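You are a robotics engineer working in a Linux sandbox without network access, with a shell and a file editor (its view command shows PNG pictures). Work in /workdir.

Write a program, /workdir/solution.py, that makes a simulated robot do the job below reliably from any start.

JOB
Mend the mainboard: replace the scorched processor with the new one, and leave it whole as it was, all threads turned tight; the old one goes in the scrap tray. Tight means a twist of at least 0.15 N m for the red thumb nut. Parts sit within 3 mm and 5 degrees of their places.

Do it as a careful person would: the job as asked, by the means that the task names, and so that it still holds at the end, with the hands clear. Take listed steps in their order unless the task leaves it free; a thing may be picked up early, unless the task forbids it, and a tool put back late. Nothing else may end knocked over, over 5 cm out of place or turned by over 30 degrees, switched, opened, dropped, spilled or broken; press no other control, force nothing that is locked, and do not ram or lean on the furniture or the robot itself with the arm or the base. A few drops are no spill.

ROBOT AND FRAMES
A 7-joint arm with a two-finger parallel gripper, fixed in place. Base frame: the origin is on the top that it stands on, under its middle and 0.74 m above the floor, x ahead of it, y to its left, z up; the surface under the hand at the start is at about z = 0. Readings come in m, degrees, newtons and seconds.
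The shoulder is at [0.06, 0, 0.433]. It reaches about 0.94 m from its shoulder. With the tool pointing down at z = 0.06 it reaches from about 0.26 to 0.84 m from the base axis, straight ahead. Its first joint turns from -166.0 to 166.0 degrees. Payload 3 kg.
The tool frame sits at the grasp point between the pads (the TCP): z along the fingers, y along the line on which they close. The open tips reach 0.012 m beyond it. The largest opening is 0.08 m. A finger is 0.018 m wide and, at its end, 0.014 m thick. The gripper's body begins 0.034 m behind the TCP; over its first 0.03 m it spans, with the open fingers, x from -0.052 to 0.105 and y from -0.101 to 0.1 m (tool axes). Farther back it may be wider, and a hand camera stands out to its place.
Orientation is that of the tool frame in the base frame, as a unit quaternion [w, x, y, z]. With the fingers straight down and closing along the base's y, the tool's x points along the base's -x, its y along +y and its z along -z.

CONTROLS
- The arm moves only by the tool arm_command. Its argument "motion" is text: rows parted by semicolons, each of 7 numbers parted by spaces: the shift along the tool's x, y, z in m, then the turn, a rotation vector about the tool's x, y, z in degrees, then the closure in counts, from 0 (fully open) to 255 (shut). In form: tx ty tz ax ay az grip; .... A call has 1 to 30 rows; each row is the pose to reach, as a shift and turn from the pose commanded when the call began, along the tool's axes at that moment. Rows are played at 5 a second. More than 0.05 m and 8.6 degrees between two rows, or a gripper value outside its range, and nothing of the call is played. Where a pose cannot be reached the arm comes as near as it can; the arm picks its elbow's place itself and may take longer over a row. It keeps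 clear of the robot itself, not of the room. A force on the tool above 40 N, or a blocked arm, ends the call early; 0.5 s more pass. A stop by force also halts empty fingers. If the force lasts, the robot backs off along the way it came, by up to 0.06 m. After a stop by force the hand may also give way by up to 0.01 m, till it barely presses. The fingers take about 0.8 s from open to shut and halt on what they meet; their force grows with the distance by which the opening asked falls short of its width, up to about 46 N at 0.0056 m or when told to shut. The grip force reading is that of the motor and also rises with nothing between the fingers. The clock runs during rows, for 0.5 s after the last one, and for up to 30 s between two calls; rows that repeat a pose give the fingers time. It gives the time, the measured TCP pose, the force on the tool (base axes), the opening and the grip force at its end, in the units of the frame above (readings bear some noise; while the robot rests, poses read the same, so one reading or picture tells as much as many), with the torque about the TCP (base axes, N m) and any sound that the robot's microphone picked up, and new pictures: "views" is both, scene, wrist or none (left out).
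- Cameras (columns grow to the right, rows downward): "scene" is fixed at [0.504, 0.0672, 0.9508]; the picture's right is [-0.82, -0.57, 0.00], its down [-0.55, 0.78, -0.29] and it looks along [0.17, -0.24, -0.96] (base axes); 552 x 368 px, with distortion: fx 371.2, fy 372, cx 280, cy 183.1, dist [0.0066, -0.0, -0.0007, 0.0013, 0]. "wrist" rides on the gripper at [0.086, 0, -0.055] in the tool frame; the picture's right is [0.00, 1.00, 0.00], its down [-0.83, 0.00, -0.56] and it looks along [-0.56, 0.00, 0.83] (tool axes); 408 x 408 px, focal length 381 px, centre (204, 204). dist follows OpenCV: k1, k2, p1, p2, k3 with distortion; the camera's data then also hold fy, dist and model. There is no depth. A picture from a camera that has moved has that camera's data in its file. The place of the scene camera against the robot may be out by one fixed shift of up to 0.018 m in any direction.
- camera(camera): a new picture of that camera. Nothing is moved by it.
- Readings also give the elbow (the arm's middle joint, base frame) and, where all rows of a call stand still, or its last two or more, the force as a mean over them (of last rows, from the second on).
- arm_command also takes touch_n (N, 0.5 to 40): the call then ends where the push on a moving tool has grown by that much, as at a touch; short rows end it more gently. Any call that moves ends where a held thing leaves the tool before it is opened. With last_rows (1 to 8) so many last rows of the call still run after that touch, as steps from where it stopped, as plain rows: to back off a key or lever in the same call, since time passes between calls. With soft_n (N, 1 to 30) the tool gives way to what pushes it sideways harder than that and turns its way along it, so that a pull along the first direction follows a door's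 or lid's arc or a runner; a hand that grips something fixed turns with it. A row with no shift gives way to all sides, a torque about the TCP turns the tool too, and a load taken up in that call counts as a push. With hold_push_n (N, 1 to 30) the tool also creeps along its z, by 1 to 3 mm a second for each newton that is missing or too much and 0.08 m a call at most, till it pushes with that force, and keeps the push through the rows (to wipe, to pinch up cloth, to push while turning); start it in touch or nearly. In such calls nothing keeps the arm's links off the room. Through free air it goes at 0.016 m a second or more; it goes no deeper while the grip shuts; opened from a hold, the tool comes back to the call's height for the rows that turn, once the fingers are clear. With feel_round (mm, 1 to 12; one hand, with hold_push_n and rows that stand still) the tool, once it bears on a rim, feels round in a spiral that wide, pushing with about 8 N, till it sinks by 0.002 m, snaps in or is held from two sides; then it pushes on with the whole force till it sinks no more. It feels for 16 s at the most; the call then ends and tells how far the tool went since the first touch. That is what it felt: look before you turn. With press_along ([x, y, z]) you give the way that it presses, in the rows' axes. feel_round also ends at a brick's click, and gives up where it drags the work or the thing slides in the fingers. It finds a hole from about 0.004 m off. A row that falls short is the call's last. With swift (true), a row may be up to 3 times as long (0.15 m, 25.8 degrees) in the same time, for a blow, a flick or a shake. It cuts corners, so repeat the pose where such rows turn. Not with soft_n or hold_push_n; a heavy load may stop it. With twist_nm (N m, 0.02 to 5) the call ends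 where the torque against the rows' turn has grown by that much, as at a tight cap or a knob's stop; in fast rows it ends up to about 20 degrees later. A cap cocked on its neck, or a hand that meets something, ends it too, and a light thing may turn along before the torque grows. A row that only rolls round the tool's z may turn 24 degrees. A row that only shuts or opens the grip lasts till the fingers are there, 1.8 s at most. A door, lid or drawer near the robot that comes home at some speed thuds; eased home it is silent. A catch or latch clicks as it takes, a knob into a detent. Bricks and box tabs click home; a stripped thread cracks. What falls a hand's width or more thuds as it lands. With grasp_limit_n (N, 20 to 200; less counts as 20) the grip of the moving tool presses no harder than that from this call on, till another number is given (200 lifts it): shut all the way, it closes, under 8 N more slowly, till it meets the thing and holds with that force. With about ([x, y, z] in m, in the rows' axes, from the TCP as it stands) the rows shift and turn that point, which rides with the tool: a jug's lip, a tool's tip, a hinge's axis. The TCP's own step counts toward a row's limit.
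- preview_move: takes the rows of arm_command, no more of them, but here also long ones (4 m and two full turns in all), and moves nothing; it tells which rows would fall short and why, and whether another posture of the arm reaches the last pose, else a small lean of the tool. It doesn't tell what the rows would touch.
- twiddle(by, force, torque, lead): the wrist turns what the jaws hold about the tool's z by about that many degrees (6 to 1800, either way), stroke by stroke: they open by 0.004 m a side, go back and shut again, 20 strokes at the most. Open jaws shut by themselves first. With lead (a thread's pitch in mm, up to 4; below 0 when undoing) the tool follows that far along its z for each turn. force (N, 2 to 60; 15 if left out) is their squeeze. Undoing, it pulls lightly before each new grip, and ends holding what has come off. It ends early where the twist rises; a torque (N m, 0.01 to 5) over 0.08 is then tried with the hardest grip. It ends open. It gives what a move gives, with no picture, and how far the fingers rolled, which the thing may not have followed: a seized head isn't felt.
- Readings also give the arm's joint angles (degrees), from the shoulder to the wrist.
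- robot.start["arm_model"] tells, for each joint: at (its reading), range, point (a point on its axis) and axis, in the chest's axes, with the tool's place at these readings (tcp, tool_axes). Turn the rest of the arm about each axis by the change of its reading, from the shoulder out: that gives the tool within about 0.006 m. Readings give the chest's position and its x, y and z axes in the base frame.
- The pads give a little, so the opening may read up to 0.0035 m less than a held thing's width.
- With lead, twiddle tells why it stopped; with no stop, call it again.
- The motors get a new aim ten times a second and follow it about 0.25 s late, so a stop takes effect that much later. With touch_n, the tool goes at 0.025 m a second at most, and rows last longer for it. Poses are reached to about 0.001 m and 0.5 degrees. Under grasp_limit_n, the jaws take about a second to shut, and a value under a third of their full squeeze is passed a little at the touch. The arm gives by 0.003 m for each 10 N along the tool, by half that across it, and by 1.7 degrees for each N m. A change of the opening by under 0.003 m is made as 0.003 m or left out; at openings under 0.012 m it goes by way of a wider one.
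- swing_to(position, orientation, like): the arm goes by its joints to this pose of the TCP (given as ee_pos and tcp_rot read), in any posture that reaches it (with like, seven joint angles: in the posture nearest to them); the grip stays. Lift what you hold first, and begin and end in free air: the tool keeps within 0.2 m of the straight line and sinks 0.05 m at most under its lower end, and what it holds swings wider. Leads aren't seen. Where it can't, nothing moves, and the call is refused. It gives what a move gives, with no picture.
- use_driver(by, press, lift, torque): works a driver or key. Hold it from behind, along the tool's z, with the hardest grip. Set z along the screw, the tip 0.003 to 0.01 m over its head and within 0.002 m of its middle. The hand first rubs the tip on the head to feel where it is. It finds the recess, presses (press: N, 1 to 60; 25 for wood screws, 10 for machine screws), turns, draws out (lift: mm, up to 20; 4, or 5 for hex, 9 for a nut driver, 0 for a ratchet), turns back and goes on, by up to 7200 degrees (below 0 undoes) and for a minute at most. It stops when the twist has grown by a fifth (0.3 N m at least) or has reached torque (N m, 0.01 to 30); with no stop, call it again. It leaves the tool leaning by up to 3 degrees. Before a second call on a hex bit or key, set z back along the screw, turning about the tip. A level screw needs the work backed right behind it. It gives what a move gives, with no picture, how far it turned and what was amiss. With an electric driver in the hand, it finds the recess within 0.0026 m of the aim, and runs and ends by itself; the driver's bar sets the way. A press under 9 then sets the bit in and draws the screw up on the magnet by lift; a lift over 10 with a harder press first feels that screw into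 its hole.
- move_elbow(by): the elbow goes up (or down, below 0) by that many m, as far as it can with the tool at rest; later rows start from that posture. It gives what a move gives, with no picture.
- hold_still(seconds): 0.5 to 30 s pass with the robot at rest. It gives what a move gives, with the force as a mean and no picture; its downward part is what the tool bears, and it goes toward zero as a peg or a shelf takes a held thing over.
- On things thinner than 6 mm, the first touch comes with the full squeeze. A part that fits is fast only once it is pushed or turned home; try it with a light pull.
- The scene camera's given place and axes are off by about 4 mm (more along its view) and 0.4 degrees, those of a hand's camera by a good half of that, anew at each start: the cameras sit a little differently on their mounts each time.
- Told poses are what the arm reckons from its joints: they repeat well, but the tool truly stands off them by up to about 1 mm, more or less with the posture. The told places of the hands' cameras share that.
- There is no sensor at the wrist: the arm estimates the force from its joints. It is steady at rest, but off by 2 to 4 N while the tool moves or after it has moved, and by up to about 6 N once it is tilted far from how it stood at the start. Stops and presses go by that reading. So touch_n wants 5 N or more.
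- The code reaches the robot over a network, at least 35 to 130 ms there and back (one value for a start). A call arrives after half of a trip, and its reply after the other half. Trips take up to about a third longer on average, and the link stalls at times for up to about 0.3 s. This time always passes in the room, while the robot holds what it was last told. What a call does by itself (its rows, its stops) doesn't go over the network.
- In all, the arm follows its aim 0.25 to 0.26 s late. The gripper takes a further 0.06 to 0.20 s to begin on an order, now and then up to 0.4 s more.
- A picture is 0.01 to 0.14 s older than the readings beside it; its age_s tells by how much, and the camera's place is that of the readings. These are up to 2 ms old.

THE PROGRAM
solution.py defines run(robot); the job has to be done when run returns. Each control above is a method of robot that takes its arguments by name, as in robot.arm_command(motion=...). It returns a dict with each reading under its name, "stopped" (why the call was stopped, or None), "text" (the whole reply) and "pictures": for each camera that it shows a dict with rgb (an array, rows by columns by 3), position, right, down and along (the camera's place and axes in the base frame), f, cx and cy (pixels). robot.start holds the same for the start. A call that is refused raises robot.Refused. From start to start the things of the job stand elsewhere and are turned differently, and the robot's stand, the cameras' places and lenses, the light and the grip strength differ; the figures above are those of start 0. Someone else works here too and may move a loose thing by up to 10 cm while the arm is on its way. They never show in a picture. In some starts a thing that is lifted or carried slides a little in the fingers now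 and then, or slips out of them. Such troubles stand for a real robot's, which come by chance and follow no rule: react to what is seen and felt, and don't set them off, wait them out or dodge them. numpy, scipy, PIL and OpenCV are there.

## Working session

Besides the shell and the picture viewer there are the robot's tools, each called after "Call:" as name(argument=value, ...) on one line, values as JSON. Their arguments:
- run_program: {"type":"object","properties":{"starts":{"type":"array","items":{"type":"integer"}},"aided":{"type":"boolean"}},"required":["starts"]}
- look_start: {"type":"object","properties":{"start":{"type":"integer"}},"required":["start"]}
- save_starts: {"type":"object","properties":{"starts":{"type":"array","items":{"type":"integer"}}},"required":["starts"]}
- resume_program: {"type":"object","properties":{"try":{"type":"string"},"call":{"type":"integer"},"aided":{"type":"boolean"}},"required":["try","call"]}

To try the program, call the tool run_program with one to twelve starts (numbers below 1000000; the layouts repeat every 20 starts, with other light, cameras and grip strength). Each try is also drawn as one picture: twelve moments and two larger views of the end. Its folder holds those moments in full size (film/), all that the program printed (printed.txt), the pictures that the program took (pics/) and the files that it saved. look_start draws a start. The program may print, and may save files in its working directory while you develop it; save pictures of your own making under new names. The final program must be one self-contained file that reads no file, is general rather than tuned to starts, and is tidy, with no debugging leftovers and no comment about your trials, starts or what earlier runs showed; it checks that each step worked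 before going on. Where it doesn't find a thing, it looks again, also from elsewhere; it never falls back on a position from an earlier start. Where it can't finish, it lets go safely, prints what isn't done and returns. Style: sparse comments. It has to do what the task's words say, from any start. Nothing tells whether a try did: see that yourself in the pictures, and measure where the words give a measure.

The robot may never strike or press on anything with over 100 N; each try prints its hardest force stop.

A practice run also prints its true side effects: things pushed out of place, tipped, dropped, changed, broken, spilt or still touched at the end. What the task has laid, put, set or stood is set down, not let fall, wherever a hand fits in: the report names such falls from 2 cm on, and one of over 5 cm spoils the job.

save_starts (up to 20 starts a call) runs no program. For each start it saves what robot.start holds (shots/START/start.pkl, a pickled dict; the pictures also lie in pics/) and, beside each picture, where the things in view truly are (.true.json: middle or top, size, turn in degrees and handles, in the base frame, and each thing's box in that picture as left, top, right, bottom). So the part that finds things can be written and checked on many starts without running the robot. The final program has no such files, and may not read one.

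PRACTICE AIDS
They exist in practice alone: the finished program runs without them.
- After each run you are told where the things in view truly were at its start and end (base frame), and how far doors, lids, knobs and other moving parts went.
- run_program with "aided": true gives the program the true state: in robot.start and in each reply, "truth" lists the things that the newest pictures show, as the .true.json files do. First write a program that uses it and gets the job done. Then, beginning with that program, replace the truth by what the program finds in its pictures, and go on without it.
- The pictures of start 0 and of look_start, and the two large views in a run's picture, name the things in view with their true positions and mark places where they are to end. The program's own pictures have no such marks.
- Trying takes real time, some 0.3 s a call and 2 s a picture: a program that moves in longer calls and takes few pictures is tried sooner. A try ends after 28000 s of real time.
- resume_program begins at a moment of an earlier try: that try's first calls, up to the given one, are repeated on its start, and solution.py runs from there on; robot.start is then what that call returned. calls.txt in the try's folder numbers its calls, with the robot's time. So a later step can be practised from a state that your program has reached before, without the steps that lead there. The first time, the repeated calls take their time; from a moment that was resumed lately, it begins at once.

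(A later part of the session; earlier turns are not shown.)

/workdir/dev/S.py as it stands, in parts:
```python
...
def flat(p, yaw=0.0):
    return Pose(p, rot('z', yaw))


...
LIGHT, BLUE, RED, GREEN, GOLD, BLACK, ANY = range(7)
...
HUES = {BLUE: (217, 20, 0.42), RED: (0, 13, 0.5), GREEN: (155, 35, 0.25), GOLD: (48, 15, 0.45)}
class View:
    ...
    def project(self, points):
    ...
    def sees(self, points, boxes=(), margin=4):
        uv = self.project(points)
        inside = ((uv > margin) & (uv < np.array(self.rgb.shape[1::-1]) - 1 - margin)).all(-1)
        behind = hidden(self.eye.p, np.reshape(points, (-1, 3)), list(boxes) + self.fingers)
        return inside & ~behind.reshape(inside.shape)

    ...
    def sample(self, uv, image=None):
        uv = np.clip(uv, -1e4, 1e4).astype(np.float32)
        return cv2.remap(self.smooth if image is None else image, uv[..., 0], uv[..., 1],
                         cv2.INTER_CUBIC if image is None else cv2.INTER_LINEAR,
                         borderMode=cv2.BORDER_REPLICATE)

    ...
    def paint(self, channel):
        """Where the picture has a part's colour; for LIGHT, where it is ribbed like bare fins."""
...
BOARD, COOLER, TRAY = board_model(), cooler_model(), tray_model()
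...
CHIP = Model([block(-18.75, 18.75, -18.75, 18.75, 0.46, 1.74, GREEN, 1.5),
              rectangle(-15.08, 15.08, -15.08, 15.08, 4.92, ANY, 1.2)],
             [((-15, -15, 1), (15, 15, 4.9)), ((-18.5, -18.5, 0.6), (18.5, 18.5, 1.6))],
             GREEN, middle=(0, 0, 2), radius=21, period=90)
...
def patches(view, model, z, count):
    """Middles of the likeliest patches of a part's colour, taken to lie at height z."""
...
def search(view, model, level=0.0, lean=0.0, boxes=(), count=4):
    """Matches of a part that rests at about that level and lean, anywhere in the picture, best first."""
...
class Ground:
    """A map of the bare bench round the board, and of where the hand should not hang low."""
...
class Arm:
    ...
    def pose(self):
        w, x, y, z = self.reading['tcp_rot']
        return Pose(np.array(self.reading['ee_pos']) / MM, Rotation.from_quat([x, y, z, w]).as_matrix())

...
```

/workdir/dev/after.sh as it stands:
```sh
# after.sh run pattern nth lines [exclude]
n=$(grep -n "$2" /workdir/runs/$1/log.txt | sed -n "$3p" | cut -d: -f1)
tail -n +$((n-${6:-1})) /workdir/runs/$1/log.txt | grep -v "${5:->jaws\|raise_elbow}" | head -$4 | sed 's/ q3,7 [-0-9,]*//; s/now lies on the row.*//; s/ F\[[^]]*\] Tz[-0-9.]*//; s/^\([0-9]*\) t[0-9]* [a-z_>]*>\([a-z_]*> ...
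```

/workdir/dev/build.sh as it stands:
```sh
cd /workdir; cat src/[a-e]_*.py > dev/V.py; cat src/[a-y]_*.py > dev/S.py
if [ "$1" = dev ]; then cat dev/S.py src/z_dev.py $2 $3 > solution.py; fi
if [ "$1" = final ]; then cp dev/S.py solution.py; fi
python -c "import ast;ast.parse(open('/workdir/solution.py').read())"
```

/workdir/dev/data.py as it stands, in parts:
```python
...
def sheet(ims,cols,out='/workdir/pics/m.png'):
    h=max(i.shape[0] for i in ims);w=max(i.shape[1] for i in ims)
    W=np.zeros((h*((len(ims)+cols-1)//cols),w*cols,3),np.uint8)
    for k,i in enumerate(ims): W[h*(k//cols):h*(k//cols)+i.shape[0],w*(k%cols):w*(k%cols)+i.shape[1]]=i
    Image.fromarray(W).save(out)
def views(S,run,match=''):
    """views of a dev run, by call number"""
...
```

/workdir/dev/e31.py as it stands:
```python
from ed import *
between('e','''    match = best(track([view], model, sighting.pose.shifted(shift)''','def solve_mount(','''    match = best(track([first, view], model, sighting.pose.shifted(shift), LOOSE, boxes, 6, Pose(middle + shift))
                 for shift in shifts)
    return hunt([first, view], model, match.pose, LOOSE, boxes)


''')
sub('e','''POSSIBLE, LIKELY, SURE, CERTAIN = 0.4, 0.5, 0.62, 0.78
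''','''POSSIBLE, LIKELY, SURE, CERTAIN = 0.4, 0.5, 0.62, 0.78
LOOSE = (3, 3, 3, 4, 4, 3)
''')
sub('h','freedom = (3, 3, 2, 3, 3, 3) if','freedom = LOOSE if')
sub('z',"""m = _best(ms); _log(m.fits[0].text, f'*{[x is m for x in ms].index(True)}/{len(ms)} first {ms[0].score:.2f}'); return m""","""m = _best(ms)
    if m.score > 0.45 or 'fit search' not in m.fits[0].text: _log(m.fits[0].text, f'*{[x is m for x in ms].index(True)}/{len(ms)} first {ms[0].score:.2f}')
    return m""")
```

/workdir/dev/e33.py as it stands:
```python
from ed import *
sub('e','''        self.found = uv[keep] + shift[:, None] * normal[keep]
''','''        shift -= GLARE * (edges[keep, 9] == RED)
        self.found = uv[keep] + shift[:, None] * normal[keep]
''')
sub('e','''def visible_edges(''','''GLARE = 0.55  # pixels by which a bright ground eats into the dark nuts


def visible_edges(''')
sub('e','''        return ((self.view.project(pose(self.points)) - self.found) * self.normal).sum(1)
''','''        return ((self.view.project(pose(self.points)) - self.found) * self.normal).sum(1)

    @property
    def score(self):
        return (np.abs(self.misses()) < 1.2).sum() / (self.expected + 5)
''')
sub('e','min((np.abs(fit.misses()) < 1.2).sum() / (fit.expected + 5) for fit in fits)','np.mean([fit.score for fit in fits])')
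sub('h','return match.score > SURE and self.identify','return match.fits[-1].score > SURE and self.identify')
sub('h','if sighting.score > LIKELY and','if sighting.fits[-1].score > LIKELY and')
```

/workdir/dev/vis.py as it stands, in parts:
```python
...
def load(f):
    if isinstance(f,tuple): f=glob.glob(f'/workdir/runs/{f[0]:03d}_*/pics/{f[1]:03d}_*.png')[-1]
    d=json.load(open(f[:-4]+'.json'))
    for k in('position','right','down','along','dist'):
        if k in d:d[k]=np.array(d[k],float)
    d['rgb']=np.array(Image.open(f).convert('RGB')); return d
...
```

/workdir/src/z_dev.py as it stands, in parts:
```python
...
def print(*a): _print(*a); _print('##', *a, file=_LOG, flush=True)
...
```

```bash
cd /workdir; X='>jaws\|raise_elbow\|travel\|\*.*/2[35] first\|fit search'; sh dev/after.sh 017_start74 FORCED 1 45 "$X"; echo; sh dev/after.sh 017_start70 'FORCED DROP scorched' 1 25 "$X"; echo; sh dev/after.sh 017_start71 'FORCED DROP scorched' 2 25 "$X"
```

```text
## Mishap: FORCED DROP first nut
45 PIC wide_views>gaze>view
 T red thumb nut [575. -82. 10.] 47.0 82 [-0.008, 0.027]
48 PIC gaze>gaze>view
50 PIC gaze>gaze>view
 T scorched processor [ 530. -253. 24.] 180.0 0 [0.022, 0.027]
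 fit cross_bearing NUT 0.84/123 [559.76 -73.7 6.12] y-26.99 tl81.9 *0/1 first 0.84
 fit cross_bearing NUT 0.84/123 [559.76 -73.7 6.12] y-26.99 tl81.9 *0/2 first 0.84
52 PIC locate>measure>view
 fit measure NUT 0.79/128 [558.95 -72.98 6.77] y-27.29 tl82.6 *1/2 first 0.77
55 close_on>feel {'touch_n': 7} [573.8 -86.5 29.7] y62.5 tl14.8 w50.4/0.1 stopped in row 10: TOUCH 
56 close_on>feel {'touch_n': 5} [574.3 -85.4 25.2] y62.5 tl14.8 w50.4/0.1 stopped in row 8: TOUCH 
57 close_on>feel {'touch_n': 5} [574.8 -85.4 24.7] y62.4 tl14.9 w50.4/0.2 stopped in row 5: TOUCH 
58 close_on>feel {'touch_n': 5} [574.7 -84.9 24.6] y62.3 tl15.3 w50.4/0.1 stopped in row 4: TOUCH 
59 pick>close_on [568.2 -94.1 62.6] y62.8 tl15.3 w50.4/0.0 
## Mishap: the hand met something beside the first nut
62 PIC locate>measure>view
 T processor [611. -84. 11.] -179.0 26 [0.0, 0.021]
 T red thumb nut [574. -82. 10.] 47.0 82 [-0.008, 0.027]
 T chip stand [637. -83. 8.] -179.0 0 [0.0, 0.015]
 fit measure NUT 0.96/115 [556.73 -72.4 10.16] y-26.88 tl83.8 *0/1 first 0.96
64 close_on>feel {'touch_n': 7} [582.8 -90. 31.2] y-25.7 tl11.9 w36.3/0.0 
65 close_on>feel {'touch_n': 5} [584.2 -87.5 19.9] y-25.7 tl11.9 w36.3/0.1 
66 take>grasp {'grasp_limit_n': 30} [584.2 -87.3 19.1] y-25.7 tl11.9 w21.0/26.0 
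67 take>rise {'touch_n': 12} [583.8 -87.7 34.7] y-25.7 tl11.9 w21.0/26.0 
69 PIC stand_up>over_board>view
 T red thumb nut [ 530. -264. 100.] 145.0 81 [0.084, 0.116]
 fit watch_board BOARD 0.94/297 [ 530.08 -252.59 -0.31] y-0.39 tl0.0 *0/1 first 0.94
 fit seated COOLER 0.82/159 [ 530.34 -252.76 26.56] y-0.29 tl1.4
71 PIC stand_up>set_down>view
 T red thumb nut [ 530. -247. 86.] 141.0 80 [0.07, 0.103]
 fit watch_load NUT 0.85/73 [ 529.75 -266.57 84.45] y87.86 tl82.3 *1/20 first 0.69
72 stand_up>set_down [ 529.9 -235.7 95.9] y89.8 tl1.7 w21.0/26.4 
73 set_down>feel {'touch_n': 7} [ 531. -235.4 84.3] y90.3 tl1.7 w21.0/26.4 
74 set_down>feel {'touch_n': 5} [ 531.2 -234.9 72.5] y90.3 tl1.7 w21.0/26.0 stopped in row 16: TOUCH 
76 get_hold_of>stand_up {'touch_n': 10} [ 530.6 -231.4 69.6] y89.3 tl53.9 w26.0/0.1 
77 take>grasp {'grasp_limit_n': 30} [ 530.8 -231.2 69.7] y89.3 tl53.9 w21.0/28.0 
78 take>rise {'touch_n': 12} [ 530.9 -231.4 85.3] y89.3 tl53.9 w21.0/28.2 
80 PIC stand_up>set_down>view
 T red thumb nut [ 530. -252. 98.] 99.0 1 [0.079, 0.117]
 fit watch_load NUT 0.77/86 [ 530.24 -251.73 78.26] y78.72 tl0.3 *0/20 first 0.77
81 stand_up>set_down [ 530.3 -257.5 113.9] y89.4 tl28.0 w21.0/28.3 
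82 set_down>feel {'touch_n': 7} [ 530.3 -257.8 101.7] y89.4 tl28.0 w21.0/28.2 
83 set_down>feel {'touch_n': 5} [ 530.3 -257.4 88.5] y89.4 tl28.0 w21.0/27.6 stopped in row 16: TOUCH 
85 release>rise [ 530.1 -256.9 123.5] y89.4 tl27.9 w36.1/0.1 

## Mishap: FORCED DROP scorched processor
264 PIC locate>measure>view
 T scorched processor [416. -90. 7.] -125.0 0 [0.004, 0.009]
 fit measure TRAY 0.83/66 [420.03 -93.66 -0.2 ] y54.83 tl0.0 *3/4 first 0.70
266 PIC gaze>gaze>view
269 PIC gaze>gaze>view
 fit cross_bearing CHIP 0.93/192 [575.15 -84.29 14.35] y89.88 tl1.9 *0/1 first 0.93
 fit cross_bearing CHIP 0.93/192 [575.15 -84.29 14.35] y89.88 tl1.9 *0/1 first 0.93
272 PIC wide_views>gaze>view
274 PIC gaze>gaze>view
 fit cross_bearing CHIP 0.96/192 [575.5 -84.38 13.91] y0.05 tl1.8 *0/1 first 0.96
 fit cross_bearing CHIP 0.96/192 [575.5 -84.38 13.91] y0.05 tl1.8 *0/1 first 0.96
277 PIC wide_views>gaze>view
280 PIC gaze>gaze>view
 fit cross_bearing CHIP 0.92/192 [575.03 -83.64 14.89] y-0.04 tl0.9 *0/1 first 0.92
 fit cross_bearing CHIP 0.92/192 [575.03 -83.64 14.89] y-0.04 tl0.9 *0/1 first 0.92
284 PIC wide_views>gaze>view
288 PIC gaze>gaze>view
 fit cross_bearing CHIP 0.92/192 [574.98 -83.63 14.89] y0.44 tl2.1 *0/1 first 0.92
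 fit cross_bearing CHIP 0.92/192 [574.98 -83.63 14.89] y0.44 tl2.1 *0/1 first 0.92
291 PIC wide_views>gaze>view
293 PIC wide_views>gaze>view
295 PIC gaze>gaze>view
 fit cross_bearing CHIP 0.96/192 [575.52 -85. 12.9 ] y-0.61 tl3.1 *0/1 first 0.96
 fit cross_bearing CHIP 0.96/192 [575.52 -85. 12.9 ] y-0.61 tl3.1 *0/1 first 0.96

## Mishap: FORCED DROP scorched processor
272 PIC locate>measure>view
 T finned cooler [ 625. -207. 14.] -75.0 0 [0.0, 0.027]
 T scorched processor [ 583. -240. 3.] -164.0 180 [0.0, 0.005]
 T scrap tray [ 517. -176. 11.] 162.0 0 [0.0, 0.022]
 fit measure TRAY 0.93/65 [ 518.23 -176.84 0.23] y162.31 tl0.0 *0/1 first 0.93
275 PIC gaze>gaze>view
277 PIC gaze>gaze>view
 fit cross_bearing CHIP 0.90/192 [ 725.99 -185.28 14.76] y-0.22 tl2.3 *0/1 first 0.90
 fit cross_bearing CHIP 0.90/192 [ 725.99 -185.28 14.76] y-0.22 tl2.3 *0/1 first 0.90
280 PIC gaze>gaze>view
 fit cross_bearing CHIP 0.64/192 [ 585.03 -240.74 3.41] y15.93 tl2.6 *0/1 first 0.64
283 PIC wide_views>gaze>view
285 PIC gaze>gaze>view
 fit cross_bearing CHIP 0.90/192 [ 726.2 -185.49 14.14] y-0.62 tl3.3 *0/1 first 0.90
 fit cross_bearing CHIP 0.90/192 [ 726.2 -185.49 14.14] y-0.62 tl3.3 *0/1 first 0.90
288 PIC gaze>gaze>view
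 fit cross_bearing CHIP 0.59/192 [ 584.81 -240.49 3.73] y16.32 tl2.3 *0/1 first 0.59
290 PIC wide_views>gaze>view
293 PIC gaze>gaze>view
 fit cross_bearing CHIP 0.93/192 [ 725.94 -184.11 16.3 ] y90.16 tl1.2 *0/1 first 0.93
 fit cross_bearing CHIP 0.93/192 [ 725.94 -184.11 16.3 ] y90.16 tl1.2 *0/1 first 0.93
296 PIC gaze>gaze>view
 fit cross_bearing CHIP 0.65/192 [ 584.92 -241.17 2.81] y16.21 tl1.8 *0/1 first 0.65
300 PIC wide_views>gaze>view
```

```bash
cd /workdir; X='>jaws\|raise_elbow\|travel\|\*.*/2[35] first\|fit search'; sh dev/after.sh 017_start74 FORCED 2 22 "$X"; echo; sh dev/after.sh 017_start64 'FORCED DROP new' 2 40 "$X"
```

```text
## Mishap: FORCED DROP first nut
96 PIC wide_views>gaze>view
 T red thumb nut [ 519. -125. 19.] -78.0 180 [0.0, 0.038]
99 PIC gaze>gaze>view
102 PIC gaze>gaze>view
 fit cross_bearing NUT 0.65/95 [ 530.46 -126.1 -4.19] y156.88 tl29.4 *1/5 first 0.64
104 PIC locate>measure>view
107 PIC wide_views>gaze>view
110 PIC sightings>gaze>view
 fit cross_bearing NUT 0.47/118 [ 588.34 -218.81 65.3 ] y-137.02 tl82.4 *0/1 first 0.47
112 PIC gaze>gaze>view
 fit cross_bearing NUT 0.60/98 [ 520.61 -122.35 -2.35] y0.21 tl8.2 *0/2 first 0.60
114 PIC wide_views>gaze>view
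116 PIC gaze>gaze>view
 fit cross_bearing NUT 0.79/101 [ 525.14 -150.35 5.29] y102.71 tl74.9 *0/1 first 0.79
 fit cross_bearing NUT 0.79/101 [ 525.14 -150.35 5.29] y102.71 tl74.9 *0/2 first 0.79
119 PIC locate>measure>view
121 PIC wide_views>gaze>view
125 PIC gaze>gaze>view
 fit cross_bearing NUT 0.62/126 [ 522.55 -111.6 20.42] y-103.71 tl70.8 *0/1 first 0.62
128 PIC sightings>gaze>view
 fit cross_bearing NUT 0.39/101 [ 581.47 -215.21 67.6 ] y-92.21 tl89.1 *0/1 first 0.39

## Mishap: FORCED DROP new processor
315 PIC wide_views>gaze>view
 T processor [ 599. -344. 3.] 96.0 0 [0.0, 0.005]
317 PIC sightings>gaze>view
 fit cross_bearing CHIP 0.83/192 [ 598.24 -343.86 0.66] y5.94 tl0.9 *0/1 first 0.83
 fit cross_bearing CHIP 0.83/192 [ 598.23 -343.86 0.67] y5.94 tl0.9 *0/1 first 0.83
 fit cross_bearing CHIP 0.83/192 [ 598.24 -343.86 0.66] y5.94 tl0.9 *0/2 first 0.83
319 PIC locate>measure>view
 fit measure CHIP 0.79/192 [ 597.89 -344.21 -0.2 ] y-84.27 tl0.3 *0/1 first 0.79
320 pick>close_on [ 597.3 -344.8 60. ] y-84.4 tl0.3 w46.5/0.0 
321 close_on>feel {'touch_n': 7} [ 598.1 -343.9 23.4] y-84.4 tl0.3 w46.5/0.0 
322 close_on>feel {'touch_n': 5} [ 597.7 -343.8 12.3] y-84.4 tl0.0 w46.5/0.0 stopped in row 14: TOUCH 
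323 close_on>feel {'touch_n': 5} [ 598. -343.7 12.3] y-84.4 tl0.0 w46.5/0.1 stopped in row 3: TOUCH 
324 close_on>rise [ 597.4 -344.6 12.5] y-84.4 tl0.0 w46.5/0.1 
325 take>grasp {'grasp_limit_n': 22} [ 597.6 -344.4 12.5] y-84.4 tl0.0 w36.5/20.9 
326 take>rise {'touch_n': 12} [ 597. -344.3 27.3] y-84.4 tl0.0 w36.5/21.0 
329 PIC park>set_down>view
 T processor [ 462. -207. 45.] -30.0 0 [0.043, 0.048]
 fit watch_load CHIP 0.94/134 [ 461.75 -206.05 42.91] y149.81 tl0.2 *0/1 first 0.94
330 park>set_down [ 462. -206.8 54.8] y150.3 tl0.2 w36.5/20.9 
331 set_down>feel {'touch_n': 7} [ 461.9 -207.1 24.6] y150.3 tl0.2 w36.5/21.1 
332 set_down>feel {'touch_n': 5} [ 461.3 -206.9 12.3] y150.3 tl0.0 w36.5/21.1 stopped in row 16: TOUCH 
334 release>rise [ 461.5 -207.3 47.3] y150.3 tl0.2 w46.5/0.0 
## Mishap: the new processor needs a new grip
336 PIC locate>measure>view
 T processor [ 462. -207. 3.] -30.0 0 [0.0, 0.005]
 fit measure CHIP 0.89/192 [ 461.49 -206.5 0.23] y150.22 tl0.0 *0/1 first 0.89
338 close_on>feel {'touch_n': 7} [ 472.1 -212.6 22.9] y150.3 tl0.0 w46.5/0.1 
339 close_on>feel {'touch_n': 5} [ 471.6 -212.8 12.3] y150.3 tl0.0 w46.5/0.1 stopped in row 14: TOUCH 
340 close_on>feel {'touch_n': 5} [ 471.6 -212.7 12.3] y150.3 tl0.0 w46.5/0.0 stopped in row 3: TOUCH 
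341 close_on>rise [ 471.6 -212.7 12.3] y150.3 tl0.0 w46.5/0.1 
342 take>grasp {'grasp_limit_n': 22} [ 471.6 -212.8 12.3] y150.3 tl0.0 w36.5/21.3 
343 take>rise {'touch_n': 12} [ 471.7 -212.4 27.4] y150.3 tl0.0 w36.5/21.2 
345 PIC park>set_down>view
 fit watch_load CHIP 0.94/85 [ 461.53 -206.3 42.83] y149.54 tl0.3 *0/1 first 0.94
346 park>set_down [ 472.3 -212.8 55. ] y149.7 tl0.0 w36.5/21.2 
347 set_down>feel {'touch_n': 7} [ 472.5 -212.6 24.9] y149.7 tl0.0 w36.5/20.7 
348 set_down>feel {'touch_n': 5} [ 472.1 -212.3 12.4] y149.8 tl0.0 w36.5/21.3 stopped in row 16: TOUCH 
350 release>rise [ 472. -212.4 47.2] y149.8 tl0.1 w46.5/0.1 
## Mishap: the new processor needs a new grip
```

```bash
cd /workdir; X='>jaws\|raise_elbow\|\*.*/2[35] first\|fit search'; sh dev/after.sh 017_start69 'FORCED DROP cooler' 2 32 "$X"; echo; sh dev/after.sh 017_start65 'FORCED DROP cooler' 3 22 "$X"
```

```text
207 set_down>travel [ 567.1 -323.7 79.4] y-65.6 tl5.9 w63.4/0.0 
## Mishap: FORCED DROP cooler
210 gaze>travel [ 428.8 -247.1 299.8] y-29.7 tl0.2 w64.5/0.1 
211 PIC gaze>gaze>view
 T finned cooler [ 503. -352. 14.] 122.0 180 [0.0, 0.027]
213 gaze>travel [ 384. -251.2 337.2] y-110.4 tl0.1 w64.5/0.1 
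214 PIC gaze>gaze>view
 fit cross_bearing COOLER 0.62/260 [ 309.51 -389.99 30.86] y171.15 tl36.2 *0/2 first 0.62
215 measure>travel [ 310. -390.2 105.2] y-8.8 tl0.2 w64.5/0.1 
216 PIC locate>measure>view
217 gaze>travel [ 574.5 -339.2 338.1] y-102.1 tl0.2 w64.5/0.0 
218 PIC gaze>gaze>view
 fit cross_bearing COOLER 0.48/270 [ 533.93 -502.3 5.12] y37.85 tl28.5 *0/4 first 0.48
220 gaze>travel [ 507.7 -299.8 344.7] y-103.6 tl0.2 w64.5/0.1 
221 PIC gaze>gaze>view
 fit cross_bearing COOLER 0.46/264 [ 492.62 -480.64 -7.29] y-160.05 tl27.9 *0/2 first 0.46
223 gaze>travel [ 424.5 -244. 369.9] y-30.2 tl5.0 w64.5/0.1 
224 PIC wide_views>gaze>view
226 gaze>travel [ 593. -449.1 342.6] y-107.7 tl0.1 w64.5/0.0 
227 PIC gaze>gaze>view
 fit cross_bearing COOLER 0.59/200 [ 546.21 -563.59 43.82] y52.58 tl31.4 *0/4 first 0.59
228 measure>travel [ 562.5 -531.7 187.7] y-121.6 tl0.6 w64.2/0.0 stops so far: 1, the hardest at 40 N | stopped in row 9: the force on the tool passed its limit at 40 N (
## Mishap: stopped in row 9: the force on the tool passed its limit at 40 N (the readings are from after the stop); the commanded pose is now the measured one
230 gaze>travel [ 438.3 -450.3 301.1] y-46.2 tl0.5 w64.5/0.1 stops so far: 1, the hardest at 40 N
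231 PIC gaze>gaze>view
232 gaze>travel [ 651.6 -427.6 338.6] y-103.2 tl0.3 w64.5/0.1 stops so far: 1, the hardest at 40 N
233 PIC gaze>gaze>view
 fit cross_bearing COOLER 0.46/273 [ 584.09 -563. 50.42] y175.23 tl12.3 *0/4 first 0.46
234 gaze>travel [ 601.6 -410.8 338.5] y-105.0 tl0.3 w64.5/0.1 stops so far: 1, the hardest at 40 N
235 PIC gaze>gaze>view
 fit cross_bearing COOLER 0.49/218 [ 546.35 -567.78 40.76] y-168.13 tl33.7 *1/4 first 0.49
236 gaze>travel [ 405. -417. 370.9] y-46.2 tl0.0 w64.5/0.2 stops so far: 1, the hardest at 40 N

167 set_down>travel [ 514.6 -165.5 62. ] y81.9 tl0.3 w63.8/0.1 
## Mishap: FORCED DROP cooler
170 gaze>travel [ 429.3 -138.4 300.4] y-17.6 tl10.2 w63.8/0.0 
171 PIC gaze>gaze>view
 T finned cooler [ 513. -199. 14.] -111.0 0 [0.0, 0.027]
173 gaze>travel [490.1 -47.5 327.6] y-81.2 tl0.4 w63.8/0.0 
174 PIC gaze>gaze>view
 fit cross_bearing COOLER 0.95/256 [ 512.89 -199.44 -0.14] y69.03 tl0.1 *0/1 first 0.95
 fit cross_bearing COOLER 0.95/256 [ 512.89 -199.44 -0.14] y69.03 tl0.1 *0/1 first 0.95
175 measure>travel [ 513.1 -199.5 75. ] y-111.0 tl0.1 w63.8/0.0 
176 PIC locate>measure>view
 fit measure COOLER 0.89/229 [ 512.89 -199.79 -0.48] y68.76 tl0.5 *0/1 first 0.89
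177 pick>close_on [ 513.2 -200. 70.3] y-111.0 tl0.1 w63.8/0.0 
178 close_on>feel {'touch_n': 7} [ 512.9 -200. 32.5] y-111.0 tl0.1 w63.8/0.1 
179 close_on>feel {'touch_n': 5} [ 513.1 -200.2 20.3] y-111.0 tl0.1 w63.8/0.1 
180 take>grasp {'grasp_limit_n': 35} [ 513.1 -200.2 20.3] y-111.5 tl0.1 w51.9/33.8 
181 take>rise {'touch_n': 12} [ 513.2 -200. 35.5] y-111.5 tl0.1 w51.9/33.8 
## Stopped: there is no room on the bench for the cooler. Not done: lift off the cooler; put the scorched processor in the scrap tray; seat the new processor; put the coo
==== STEP 4 at call 181
==== STEP 4 at call 181
182 let_go>feel {'touch_n': 7} [ 513.5 -200.3 22.8] y-111.5 tl0.1 w51.9/33.8 
183 let_go>feel {'touch_n': 5} [ 513.4 -200.3 20.3] y-111.5 tl0.1 w51.9/33.8 stopped in row 7: TOUCH 
```

```bash
cd /workdir/runs; ls | sed 's/_start.*//' | uniq -c | tr '\n' ' '; echo; for f in 0*/log.txt; do grep -n -B1 -A6 'slipped out' $f | grep 'slipped\|^[0-9]*-[0-9]* t\| T ' | head -12 | awk -v f=$f 'NR==1{print "==",f} {print}' | sed 's/ q3,7 [-0-9,]*//; s/ F\[[^]]*\] Tz[-0-9.]*//; s/  */ /g' | cut -c1-190 | grep -v 'gaze\|jaws'; done | head -90
```

```text
      1 002       1 003       1 004       1 005       1 006       1 007       1 008       6 009       1 010       2 011       2 012       2 013       6 014      12 015      10 016      12 017 
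== 015_start21/log.txt
120-75 t466 remove_nut>park>set_down>travel [ 626.6 -313.2 82.5] y57.0 tl0.3 w1.6/0.1 stopped in row 21: the held thing left the tool; the commanded pose is now the measured one
121:## Mishap: the part slipped out of the fingers
125- T red thumb nut [ 627. -305. 45.] 85.0 0 [0.026, 0.064]
231-150 t604 fit>get_hold_of>pick>take>rise {'touch_n': 12} [675.2 -84.7 39.1] y90.0 tl0.2 w27.4/0.0 stopped in row 7: the held thing left the tool; the commanded pose is now the measured on
232:## Mishap: the part slipped out of the fingers
237- T processor [673. -86. 18.] 180.0 0 [0.015, 0.02]
== 015_start32/log.txt
75-44 t250 remove_nut>park>set_down>travel [ 591.2 -405.6 77.9] y-40.1 tl0.4 w2.2/0.0 stopped in row 11: the held thing left the tool; the commanded pose is now the measured one
76:## Mishap: the part slipped out of the fingers
80- T red thumb nut [ 587. -399. 19.] 17.0 0 [0.0, 0.038]
== 015_start35/log.txt
74-42 t246 remove_nut>park>set_down>travel [ 628. -351.6 78.7] y-30.7 tl0.6 w0.4/0.0 stopped in row 11: the held thing left the tool; the commanded pose is now the measured one
75:## Mishap: the part slipped out of the fingers
79- T red thumb nut [ 625. -346. 19.] -6.0 0 [0.0, 0.038]
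== 015_start50/log.txt
147-94 t510 remove_cooler>park>set_down>travel [ 566.8 -298.3 68. ] y-39.0 tl0.4 w0.0/27.3 stopped in row 8: the held thing left the tool; the commanded pose is now the measured one
148:## Mishap: the part slipped out of the fingers
153- T finned cooler [ 522. -278. 42.] 152.0 18 [0.021, 0.063]
154- T scorched processor [ 480. -252. 24.] 180.0 0 [0.022, 0.027]
```

```bash
cd /workdir; echo ----; cat dev/t26.py; echo ----; cat dev/t27.py; ls -lt dev | head -8
```

```text
----
import S, data, numpy as np, time, cv2
from S import *
def rect(v,c,z,half=40,s=5):
    g=grid(np.array([c[0],c[1],z]),half,1/s)[::-1]
    im=v.sample(v.project(g),v.rgb).astype(np.uint8).copy()
    for k in range(-half,half+1,10):
        p=int((k+half)*s); cv2.line(im,(p,0),(p,8),(255,255,0),1); cv2.line(im,(0,p),(8,p),(255,255,0),1)
        for j in range(-half,half+1,10): cv2.circle(im,(p,int((j+half)*s)),1,(255,0,255),-1)
    cv2.putText(im,f'z{z}',(10,25),0,.6,(255,0,255),2); return im
V=data.views(S,'016_start69','')
ims=[rect(V[264],(630,-252),z) for z in (21,26)]+[rect(V[260],(630,-252),z) for z in (21,26)]
V=data.views(S,'016_start65','')
ims+=[rect(V[220],(726,-83),z) for z in (3,15)]+[rect(V[218],(726,-83),z) for z in (3,15)]
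data.sheet(ims,4)
----
import S, S3, data, numpy as np, cv2, json
ims=[[],[]]
for run in ('016_start60','016_start66','016_start68','015_start50'):
    V=data.views(S,run,'plan_parking'); v=list(V.values())[0]
    st=list(json.load(open(f'/workdir/runs/{run}/states.json')).values())[1]['parts']['mainboard'][0]
    b=S.Pose(st[1],np.array(st[2]))
    for i,M in enumerate((S3,S)):
        g=M.Ground([v],b); im=v.sample(v.project(g.points),v.rgb)*.7
        im[...,1]+=50*g.free; im[...,0]+=np.clip(g.hazard*3,0,200)
        ims[i].append(cv2.resize(np.clip(im,0,255).astype(np.uint8)[::-1],None,fx=1.6,fy=1.6))
data.sheet(ims[0]+ims[1],4)
total 396
-rw-r--r-- 1 agent agent 65926 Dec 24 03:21 S.py
-rw-r--r-- 1 agent agent 24376 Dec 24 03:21 V.py
-rw-r--r-- 1 agent agent   317 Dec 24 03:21 e36.py
-rw-r--r-- 1 agent agent  1211 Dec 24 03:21 x_drop.py
-rw-r--r-- 1 agent agent   332 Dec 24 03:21 e35.py
-rw-r--r-- 1 agent agent   618 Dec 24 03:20 t27.py
-rw-r--r-- 1 agent agent 64010 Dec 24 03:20 S3.py
```

```bash
cd /workdir/dev; sh build.sh; cat > t28.py <<'E'
import S, data, numpy as np, cv2, json,re,sys
ims=[[],[]]
def board(run):
    for l in open(f'/workdir/runs/{run}/log.txt'):
        m=re.search(r'fit watch_board BOARD \S+ \[(.*?)\] y(\S+)',l)
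        if m: return S.flat([float(x) for x in m[1].split()],float(m[2]))
if __name__=='__main__':
  for run in ('017_start60','017_start64','017_start69','017_start70'):
    V=data.views(S,run,'plan_parking|scout'); v=[x for x in V.values() if 'plan' in x.name][0]; sc=[x for x in V.values() if x.tool is None][0]
    b=board(run)
    for i,w in enumerate((v,sc)):
        g=S.Ground([w],b); im=w.sample(w.project(g.points),w.rgb)*.7
        im[...,1]+=50*g.free; im[...,0]+=np.clip(g.hazard*3,0,200)
        ims[i].append(cv2.resize(np.clip(im,0,255).astype(np.uint8)[::-1],None,fx=1.6,fy=1.6))
  data.sheet(ims[0]+ims[1],4)
E
python t28.py
```

```text
(no output)
```

View /workdir/pics/m.png

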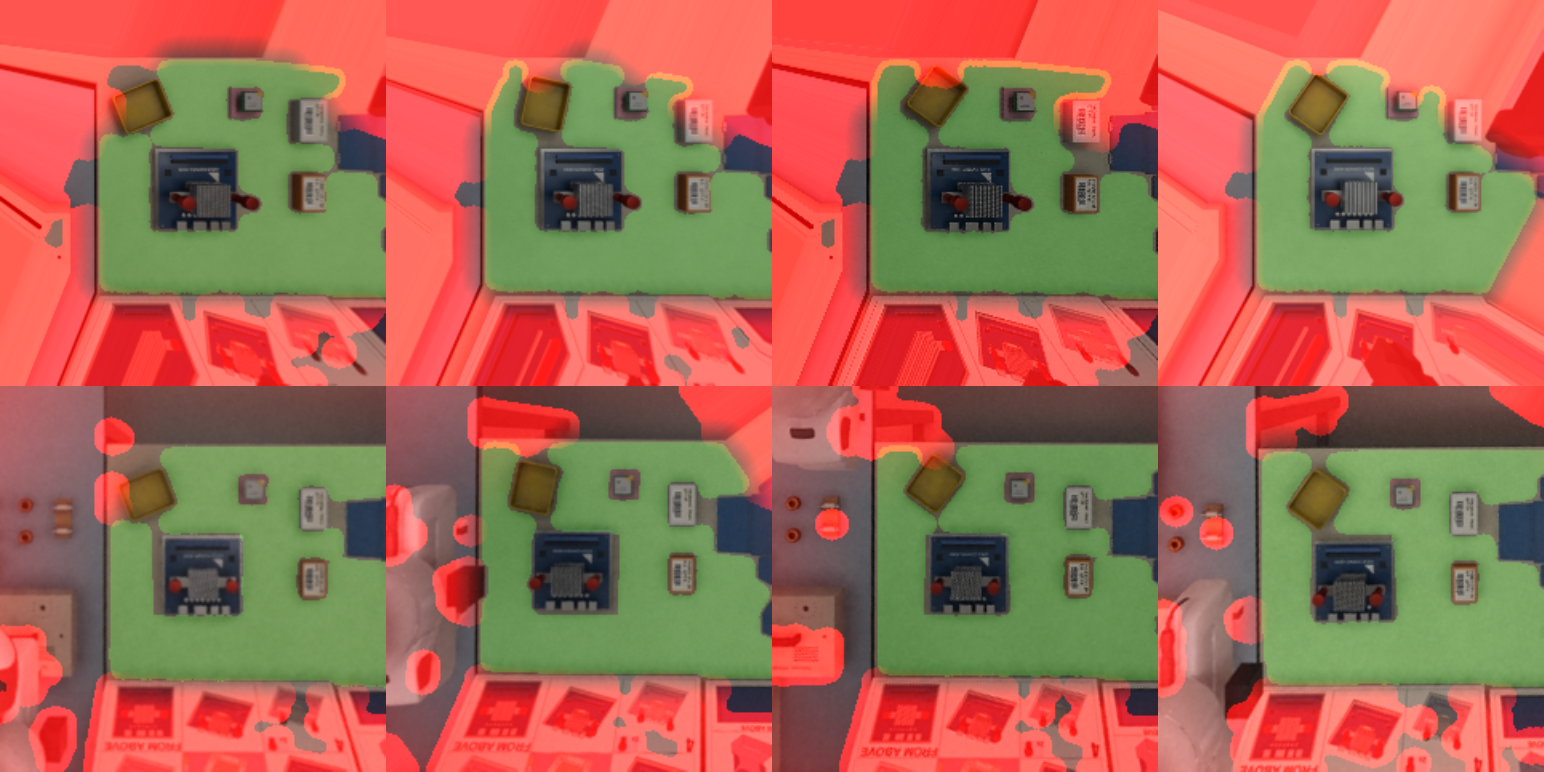

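```bash
cd /workdir/dev; cat e35.py e36.py ed.py; grep -n "hazard\|clutter" e34.py e33.py e32.py e31.py e30.py | cut -c1-220; python - <<'E'
import json,glob
for s in (0,4,9):
    for f in glob.glob(f'/workdir/shots/{s}/pics/*scene.true.json'):
        d=json.load(open(f)); d=d if isinstance(d,list) else d.get('things',d)
        print(s,[(t['name'],[round(x*1e3) for x in t.get('centre',t.get('top',[]))],[round(x*1e3) for x in t.get('size',[])]) for t in d])
E
```

```text
from ed import *
sub('i','''        return apart(place.p, 0) < 30 and place.p[2] < TRAY_FLOOR + 3 and place.tilt < 5''',
'''        corners = place(lattice(*CHIP.solids[1], 1e3))
        return (np.abs(corners) < (44, 36.5, TRAY_FLOOR + 10)).all()''')
sub('i','def attempt(self, step, tries=6)','def attempt(self, step, tries=12)')
from ed import *
sub('i','''        corners = place(lattice(*CHIP.solids[1], 1e3))
        return (np.abs(corners) < (44, 36.5, TRAY_FLOOR + 10)).all()''','''        corners = place(lattice(*CHIP.solids[1], 1e3))
        return (np.abs(corners[:, :2]) < (44, 36.5)).all() and corners[:, 2].min() < TRAY_FLOOR + 4''')
def sub(f,a,b):
    import glob
    f=glob.glob(f'/workdir/src/{f}_*')[0] if len(f)==1 else f
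    s=open(f).read(); assert s.count(a)==1,(f,a,s.count(a)); open(f,'w').write(s.replace(a,b))
def between(f,a,b,new):
    import glob
    f=glob.glob(f'/workdir/src/{f}_*')[0] if len(f)==1 else f
    s=open(f).read(); assert s.count(a)==1,(f,a,s.count(a)); i=s.index(a); j=s.index(b,i+1) if b else len(s); open(f,'w').write(s[:i]+new+s[j:])
0 [('processor', [725, -85, 18], [38, 38, 5]), ('finned cooler', [630, -253, 40], [120, 52, 27]), ('red thumb nut', [680, -253, 51], [22, 22, 38]), ('red thumb nut', [580, -253, 51], [22, 22, 38]), ('scrap tray', [527, -94, 4], [84, 69]), ('scrap tray', [527, -94, 11], [90, 75, 22]), ('mainboard', [630, -245, 20], [150, 150, 41]), ('dimmer cover', [297, -345, 41], [196, 144, 81]), ('chip stand', [725, -85, 8], [56, 56, 15])]
4 [('processor', [675, -85, 18], [38, 38, 5]), ('finned cooler', [580, -253, 40], [120, 52, 27]), ('red thumb nut', [630, -253, 51], [22, 22, 38]), ('red thumb nut', [530, -253, 51], [22, 22, 38]), ('scrap tray', [510, -90, 4], [84, 69]), ('dimmer cover', [247, -345, 41], [196, 144, 81]), ('orange relay', [185, -227, 14], [28, 20, 28]), ('ring choke', [250, -175, 7], [26, 25, 13]), ('cartridge fuse', [320, -163, 11], [38, 10, 10]), ('triac module', [185, -175, 17], [26, 18, 34]), ('fuse rest', [320, -140, 5], [30, 75, 10]), ('cartridge fuse', [320, -119, 11], [38, 10, 10]), ('ring choke', [250, -115, 7], [26, 25, 13]), ('screw rack', [15, -347, 6], [70, 30, 11]), ('triac module', [185, -115, 17], [26, 18, 34]), ('leaflet', [610, -539, 133], [420, 193, 265])]
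9 [('processor', [725, -85, 18], [38, 38, 5]), ('finned cooler', [630, -253, 40], [120, 52, 27]), ('red thumb nut', [680, -253, 51], [22, 22, 38]), ('red thumb nut', [580, -253, 51], [22, 22, 38]), ('scrap tray', [567, -75, 4], [84, 69]), ('dimmer cover', [297, -345, 41], [196, 144, 81]), ('cartridge fuse', [370, -163, 11], [38, 10, 10]), ('ring choke', [300, -175, 7], [26, 25, 13]), ('fuse rest', [370, -140, 5], [30, 75, 10]), ('cartridge fuse', [370, -119, 11], [38, 10, 10]), ('orange relay', [235, -227, 14], [28, 20, 28]), ('triac module', [235, -175, 17], [26, 18, 34]), ('mainboard', [630, -245, 20], [150, 150, 41]), ('ring choke', [300, -115, 7], [26, 25, 13]), ('triac module', [235, -115, 17], [26, 18, 34]), ('leaflet', [660, -539, 133], [420, 193, 265])]
```

```bash
cd /workdir/dev; cat > t29.py <<'E'
import S, data, numpy as np, cv2
from S import *
def crop(v,c,half=50,s=4,im=None):
    u=v.project(np.array(c,float)); im=v.rgb if im is None else im
    return cv2.resize(cv2.getRectSubPix(im.astype(np.uint8),(2*half,2*half),tuple(map(float,u))),None,fx=s,fy=s,interpolation=cv2.INTER_CUBIC)
if __name__=='__main__':
    V=data.views(S,'017_start70','')
    ims=[crop(V[266],(416,-90,7)),crop(V[266],(416,-90,7),im=np.dstack([V[266].paint(GREEN)*255]*3)),V[264].rgb.astype(np.uint8)]
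    print(patches(V[266],CHIP,17,6)); print([(m.pose.p,m.score) for m in search(V[266],CHIP,15)])
    V=data.views(S,'017_start71','')
    ims+=[crop(V[280],(583,-240,3)),V[272].rgb.astype(np.uint8)]
    V=data.views(S,'017_start69','')
    ims+=[crop(V[211],(503,-352,14),100,2)]
    data.sheet(ims,3)
E
python t29.py
```

```text
[[558.79 -83.8   17.  ]]
[(array([575.47, -84.48,  14.87]), np.float64(0.9035532994923858))]
```

View /workdir/pics/m.png

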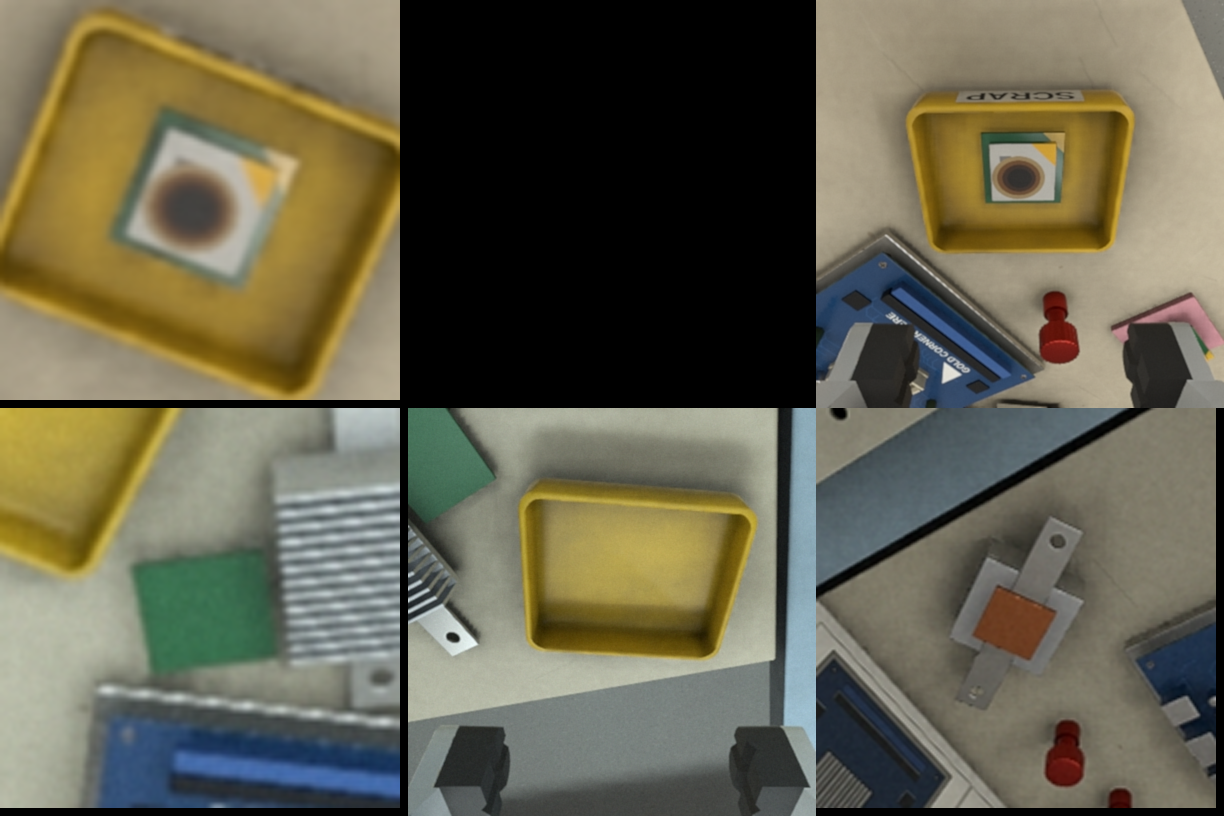

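```bash
cd /workdir/dev; python - <<'E'
import S, data, numpy as np, cv2
from S import *
np.set_printoptions(precision=2,suppress=True,linewidth=200)
V=data.views(S,'017_start70','')
for k in (266,272,277,284):
    v=V[k]
    dimmest = v.smooth.min(2)
    white = np.median(v.smooth[dimmest >= np.percentile(dimmest, 75)], 0) + 1
    bal=v.smooth*np.clip(white.mean()/white,.75,1.35); hsv=cv2.cvtColor(bal,cv2.COLOR_RGB2HSV)
    P=flat((416,-90,4),-125)
    uv=v.project(P([(17,0,1.7),(-17,0,1.7),(0,17,1.7),(0,-17,1.7)]))
    print(k,white,uv[0]); print(v.sample(uv[None],hsv)[0].ravel())
E
```

```text
266 [184.35 174.35 155.3 ] [189.49 201.15]
[ 87.05   0.21  97.34 193.08   0.11 159.47 122.35   0.09 120.77 154.84   0.15 113.76]
272 [177.81 168.09 148.56] [193.14 199.86]
[ 65.25   0.28  89.58 181.66   0.1  144.58 109.49   0.09 110.16 119.43   0.16  95.22]
277 [198.69 187.94 165.97] [197.74 215.21]
[ 46.02   0.23 162.98 106.8    0.32  69.13  43.72   0.15 158.07  99.11   0.36  65.97]
284 [190.12 179.92 161.56] [210.84 197.78]
[ 82.13   0.27  90.57 204.42   0.07 200.59 114.61   0.11 117.99 172.04   0.06 175.25]
```

```bash
cd /workdir/dev; cat > t30.py <<'E'
import S, data, numpy as np, glob, os
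from S import *
sets=[(155,35,.25),(145,45,.13),(140,50,.18),(135,55,.15),(140,45,.1)]
res={s:[] for s in sets}
for d in sorted(glob.glob('/workdir/runs/01[567]_*')):
    run=os.path.basename(d)
    try: V=data.views(S,run,'wide_views')
    except Exception as e: continue
    for k,v in list(V.items())[::max(1,len(V)//6)]:
        for t in v.truth or []:
            if 'processor' in t['name'] and 'centre' in t and t['centre'][2]<.02:
                c=np.array(t['centre'])*1e3
                if not v.sees(c[None],margin=25)[0]: continue
                for s in sets:
                    HUES[GREEN]=s; p=patches(v,CHIP,c[2],4); ok=[i for i,x in enumerate(p) if np.abs(x-c).max()<21]
                    res[s].append(ok[0] if ok else 4)
for s in sets: print(s,np.bincount(res[s],minlength=5))
E
timeout 550 python t30.py
```

```text
(155, 35, 0.25) [178  30   0   0  18]
(145, 45, 0.13) [175  50   0   0   1]
(140, 50, 0.18) [173  45   0   0   8]
(135, 55, 0.15) [174  49   0   0   3]
(140, 45, 0.1) [172  53   0   0   1]
```

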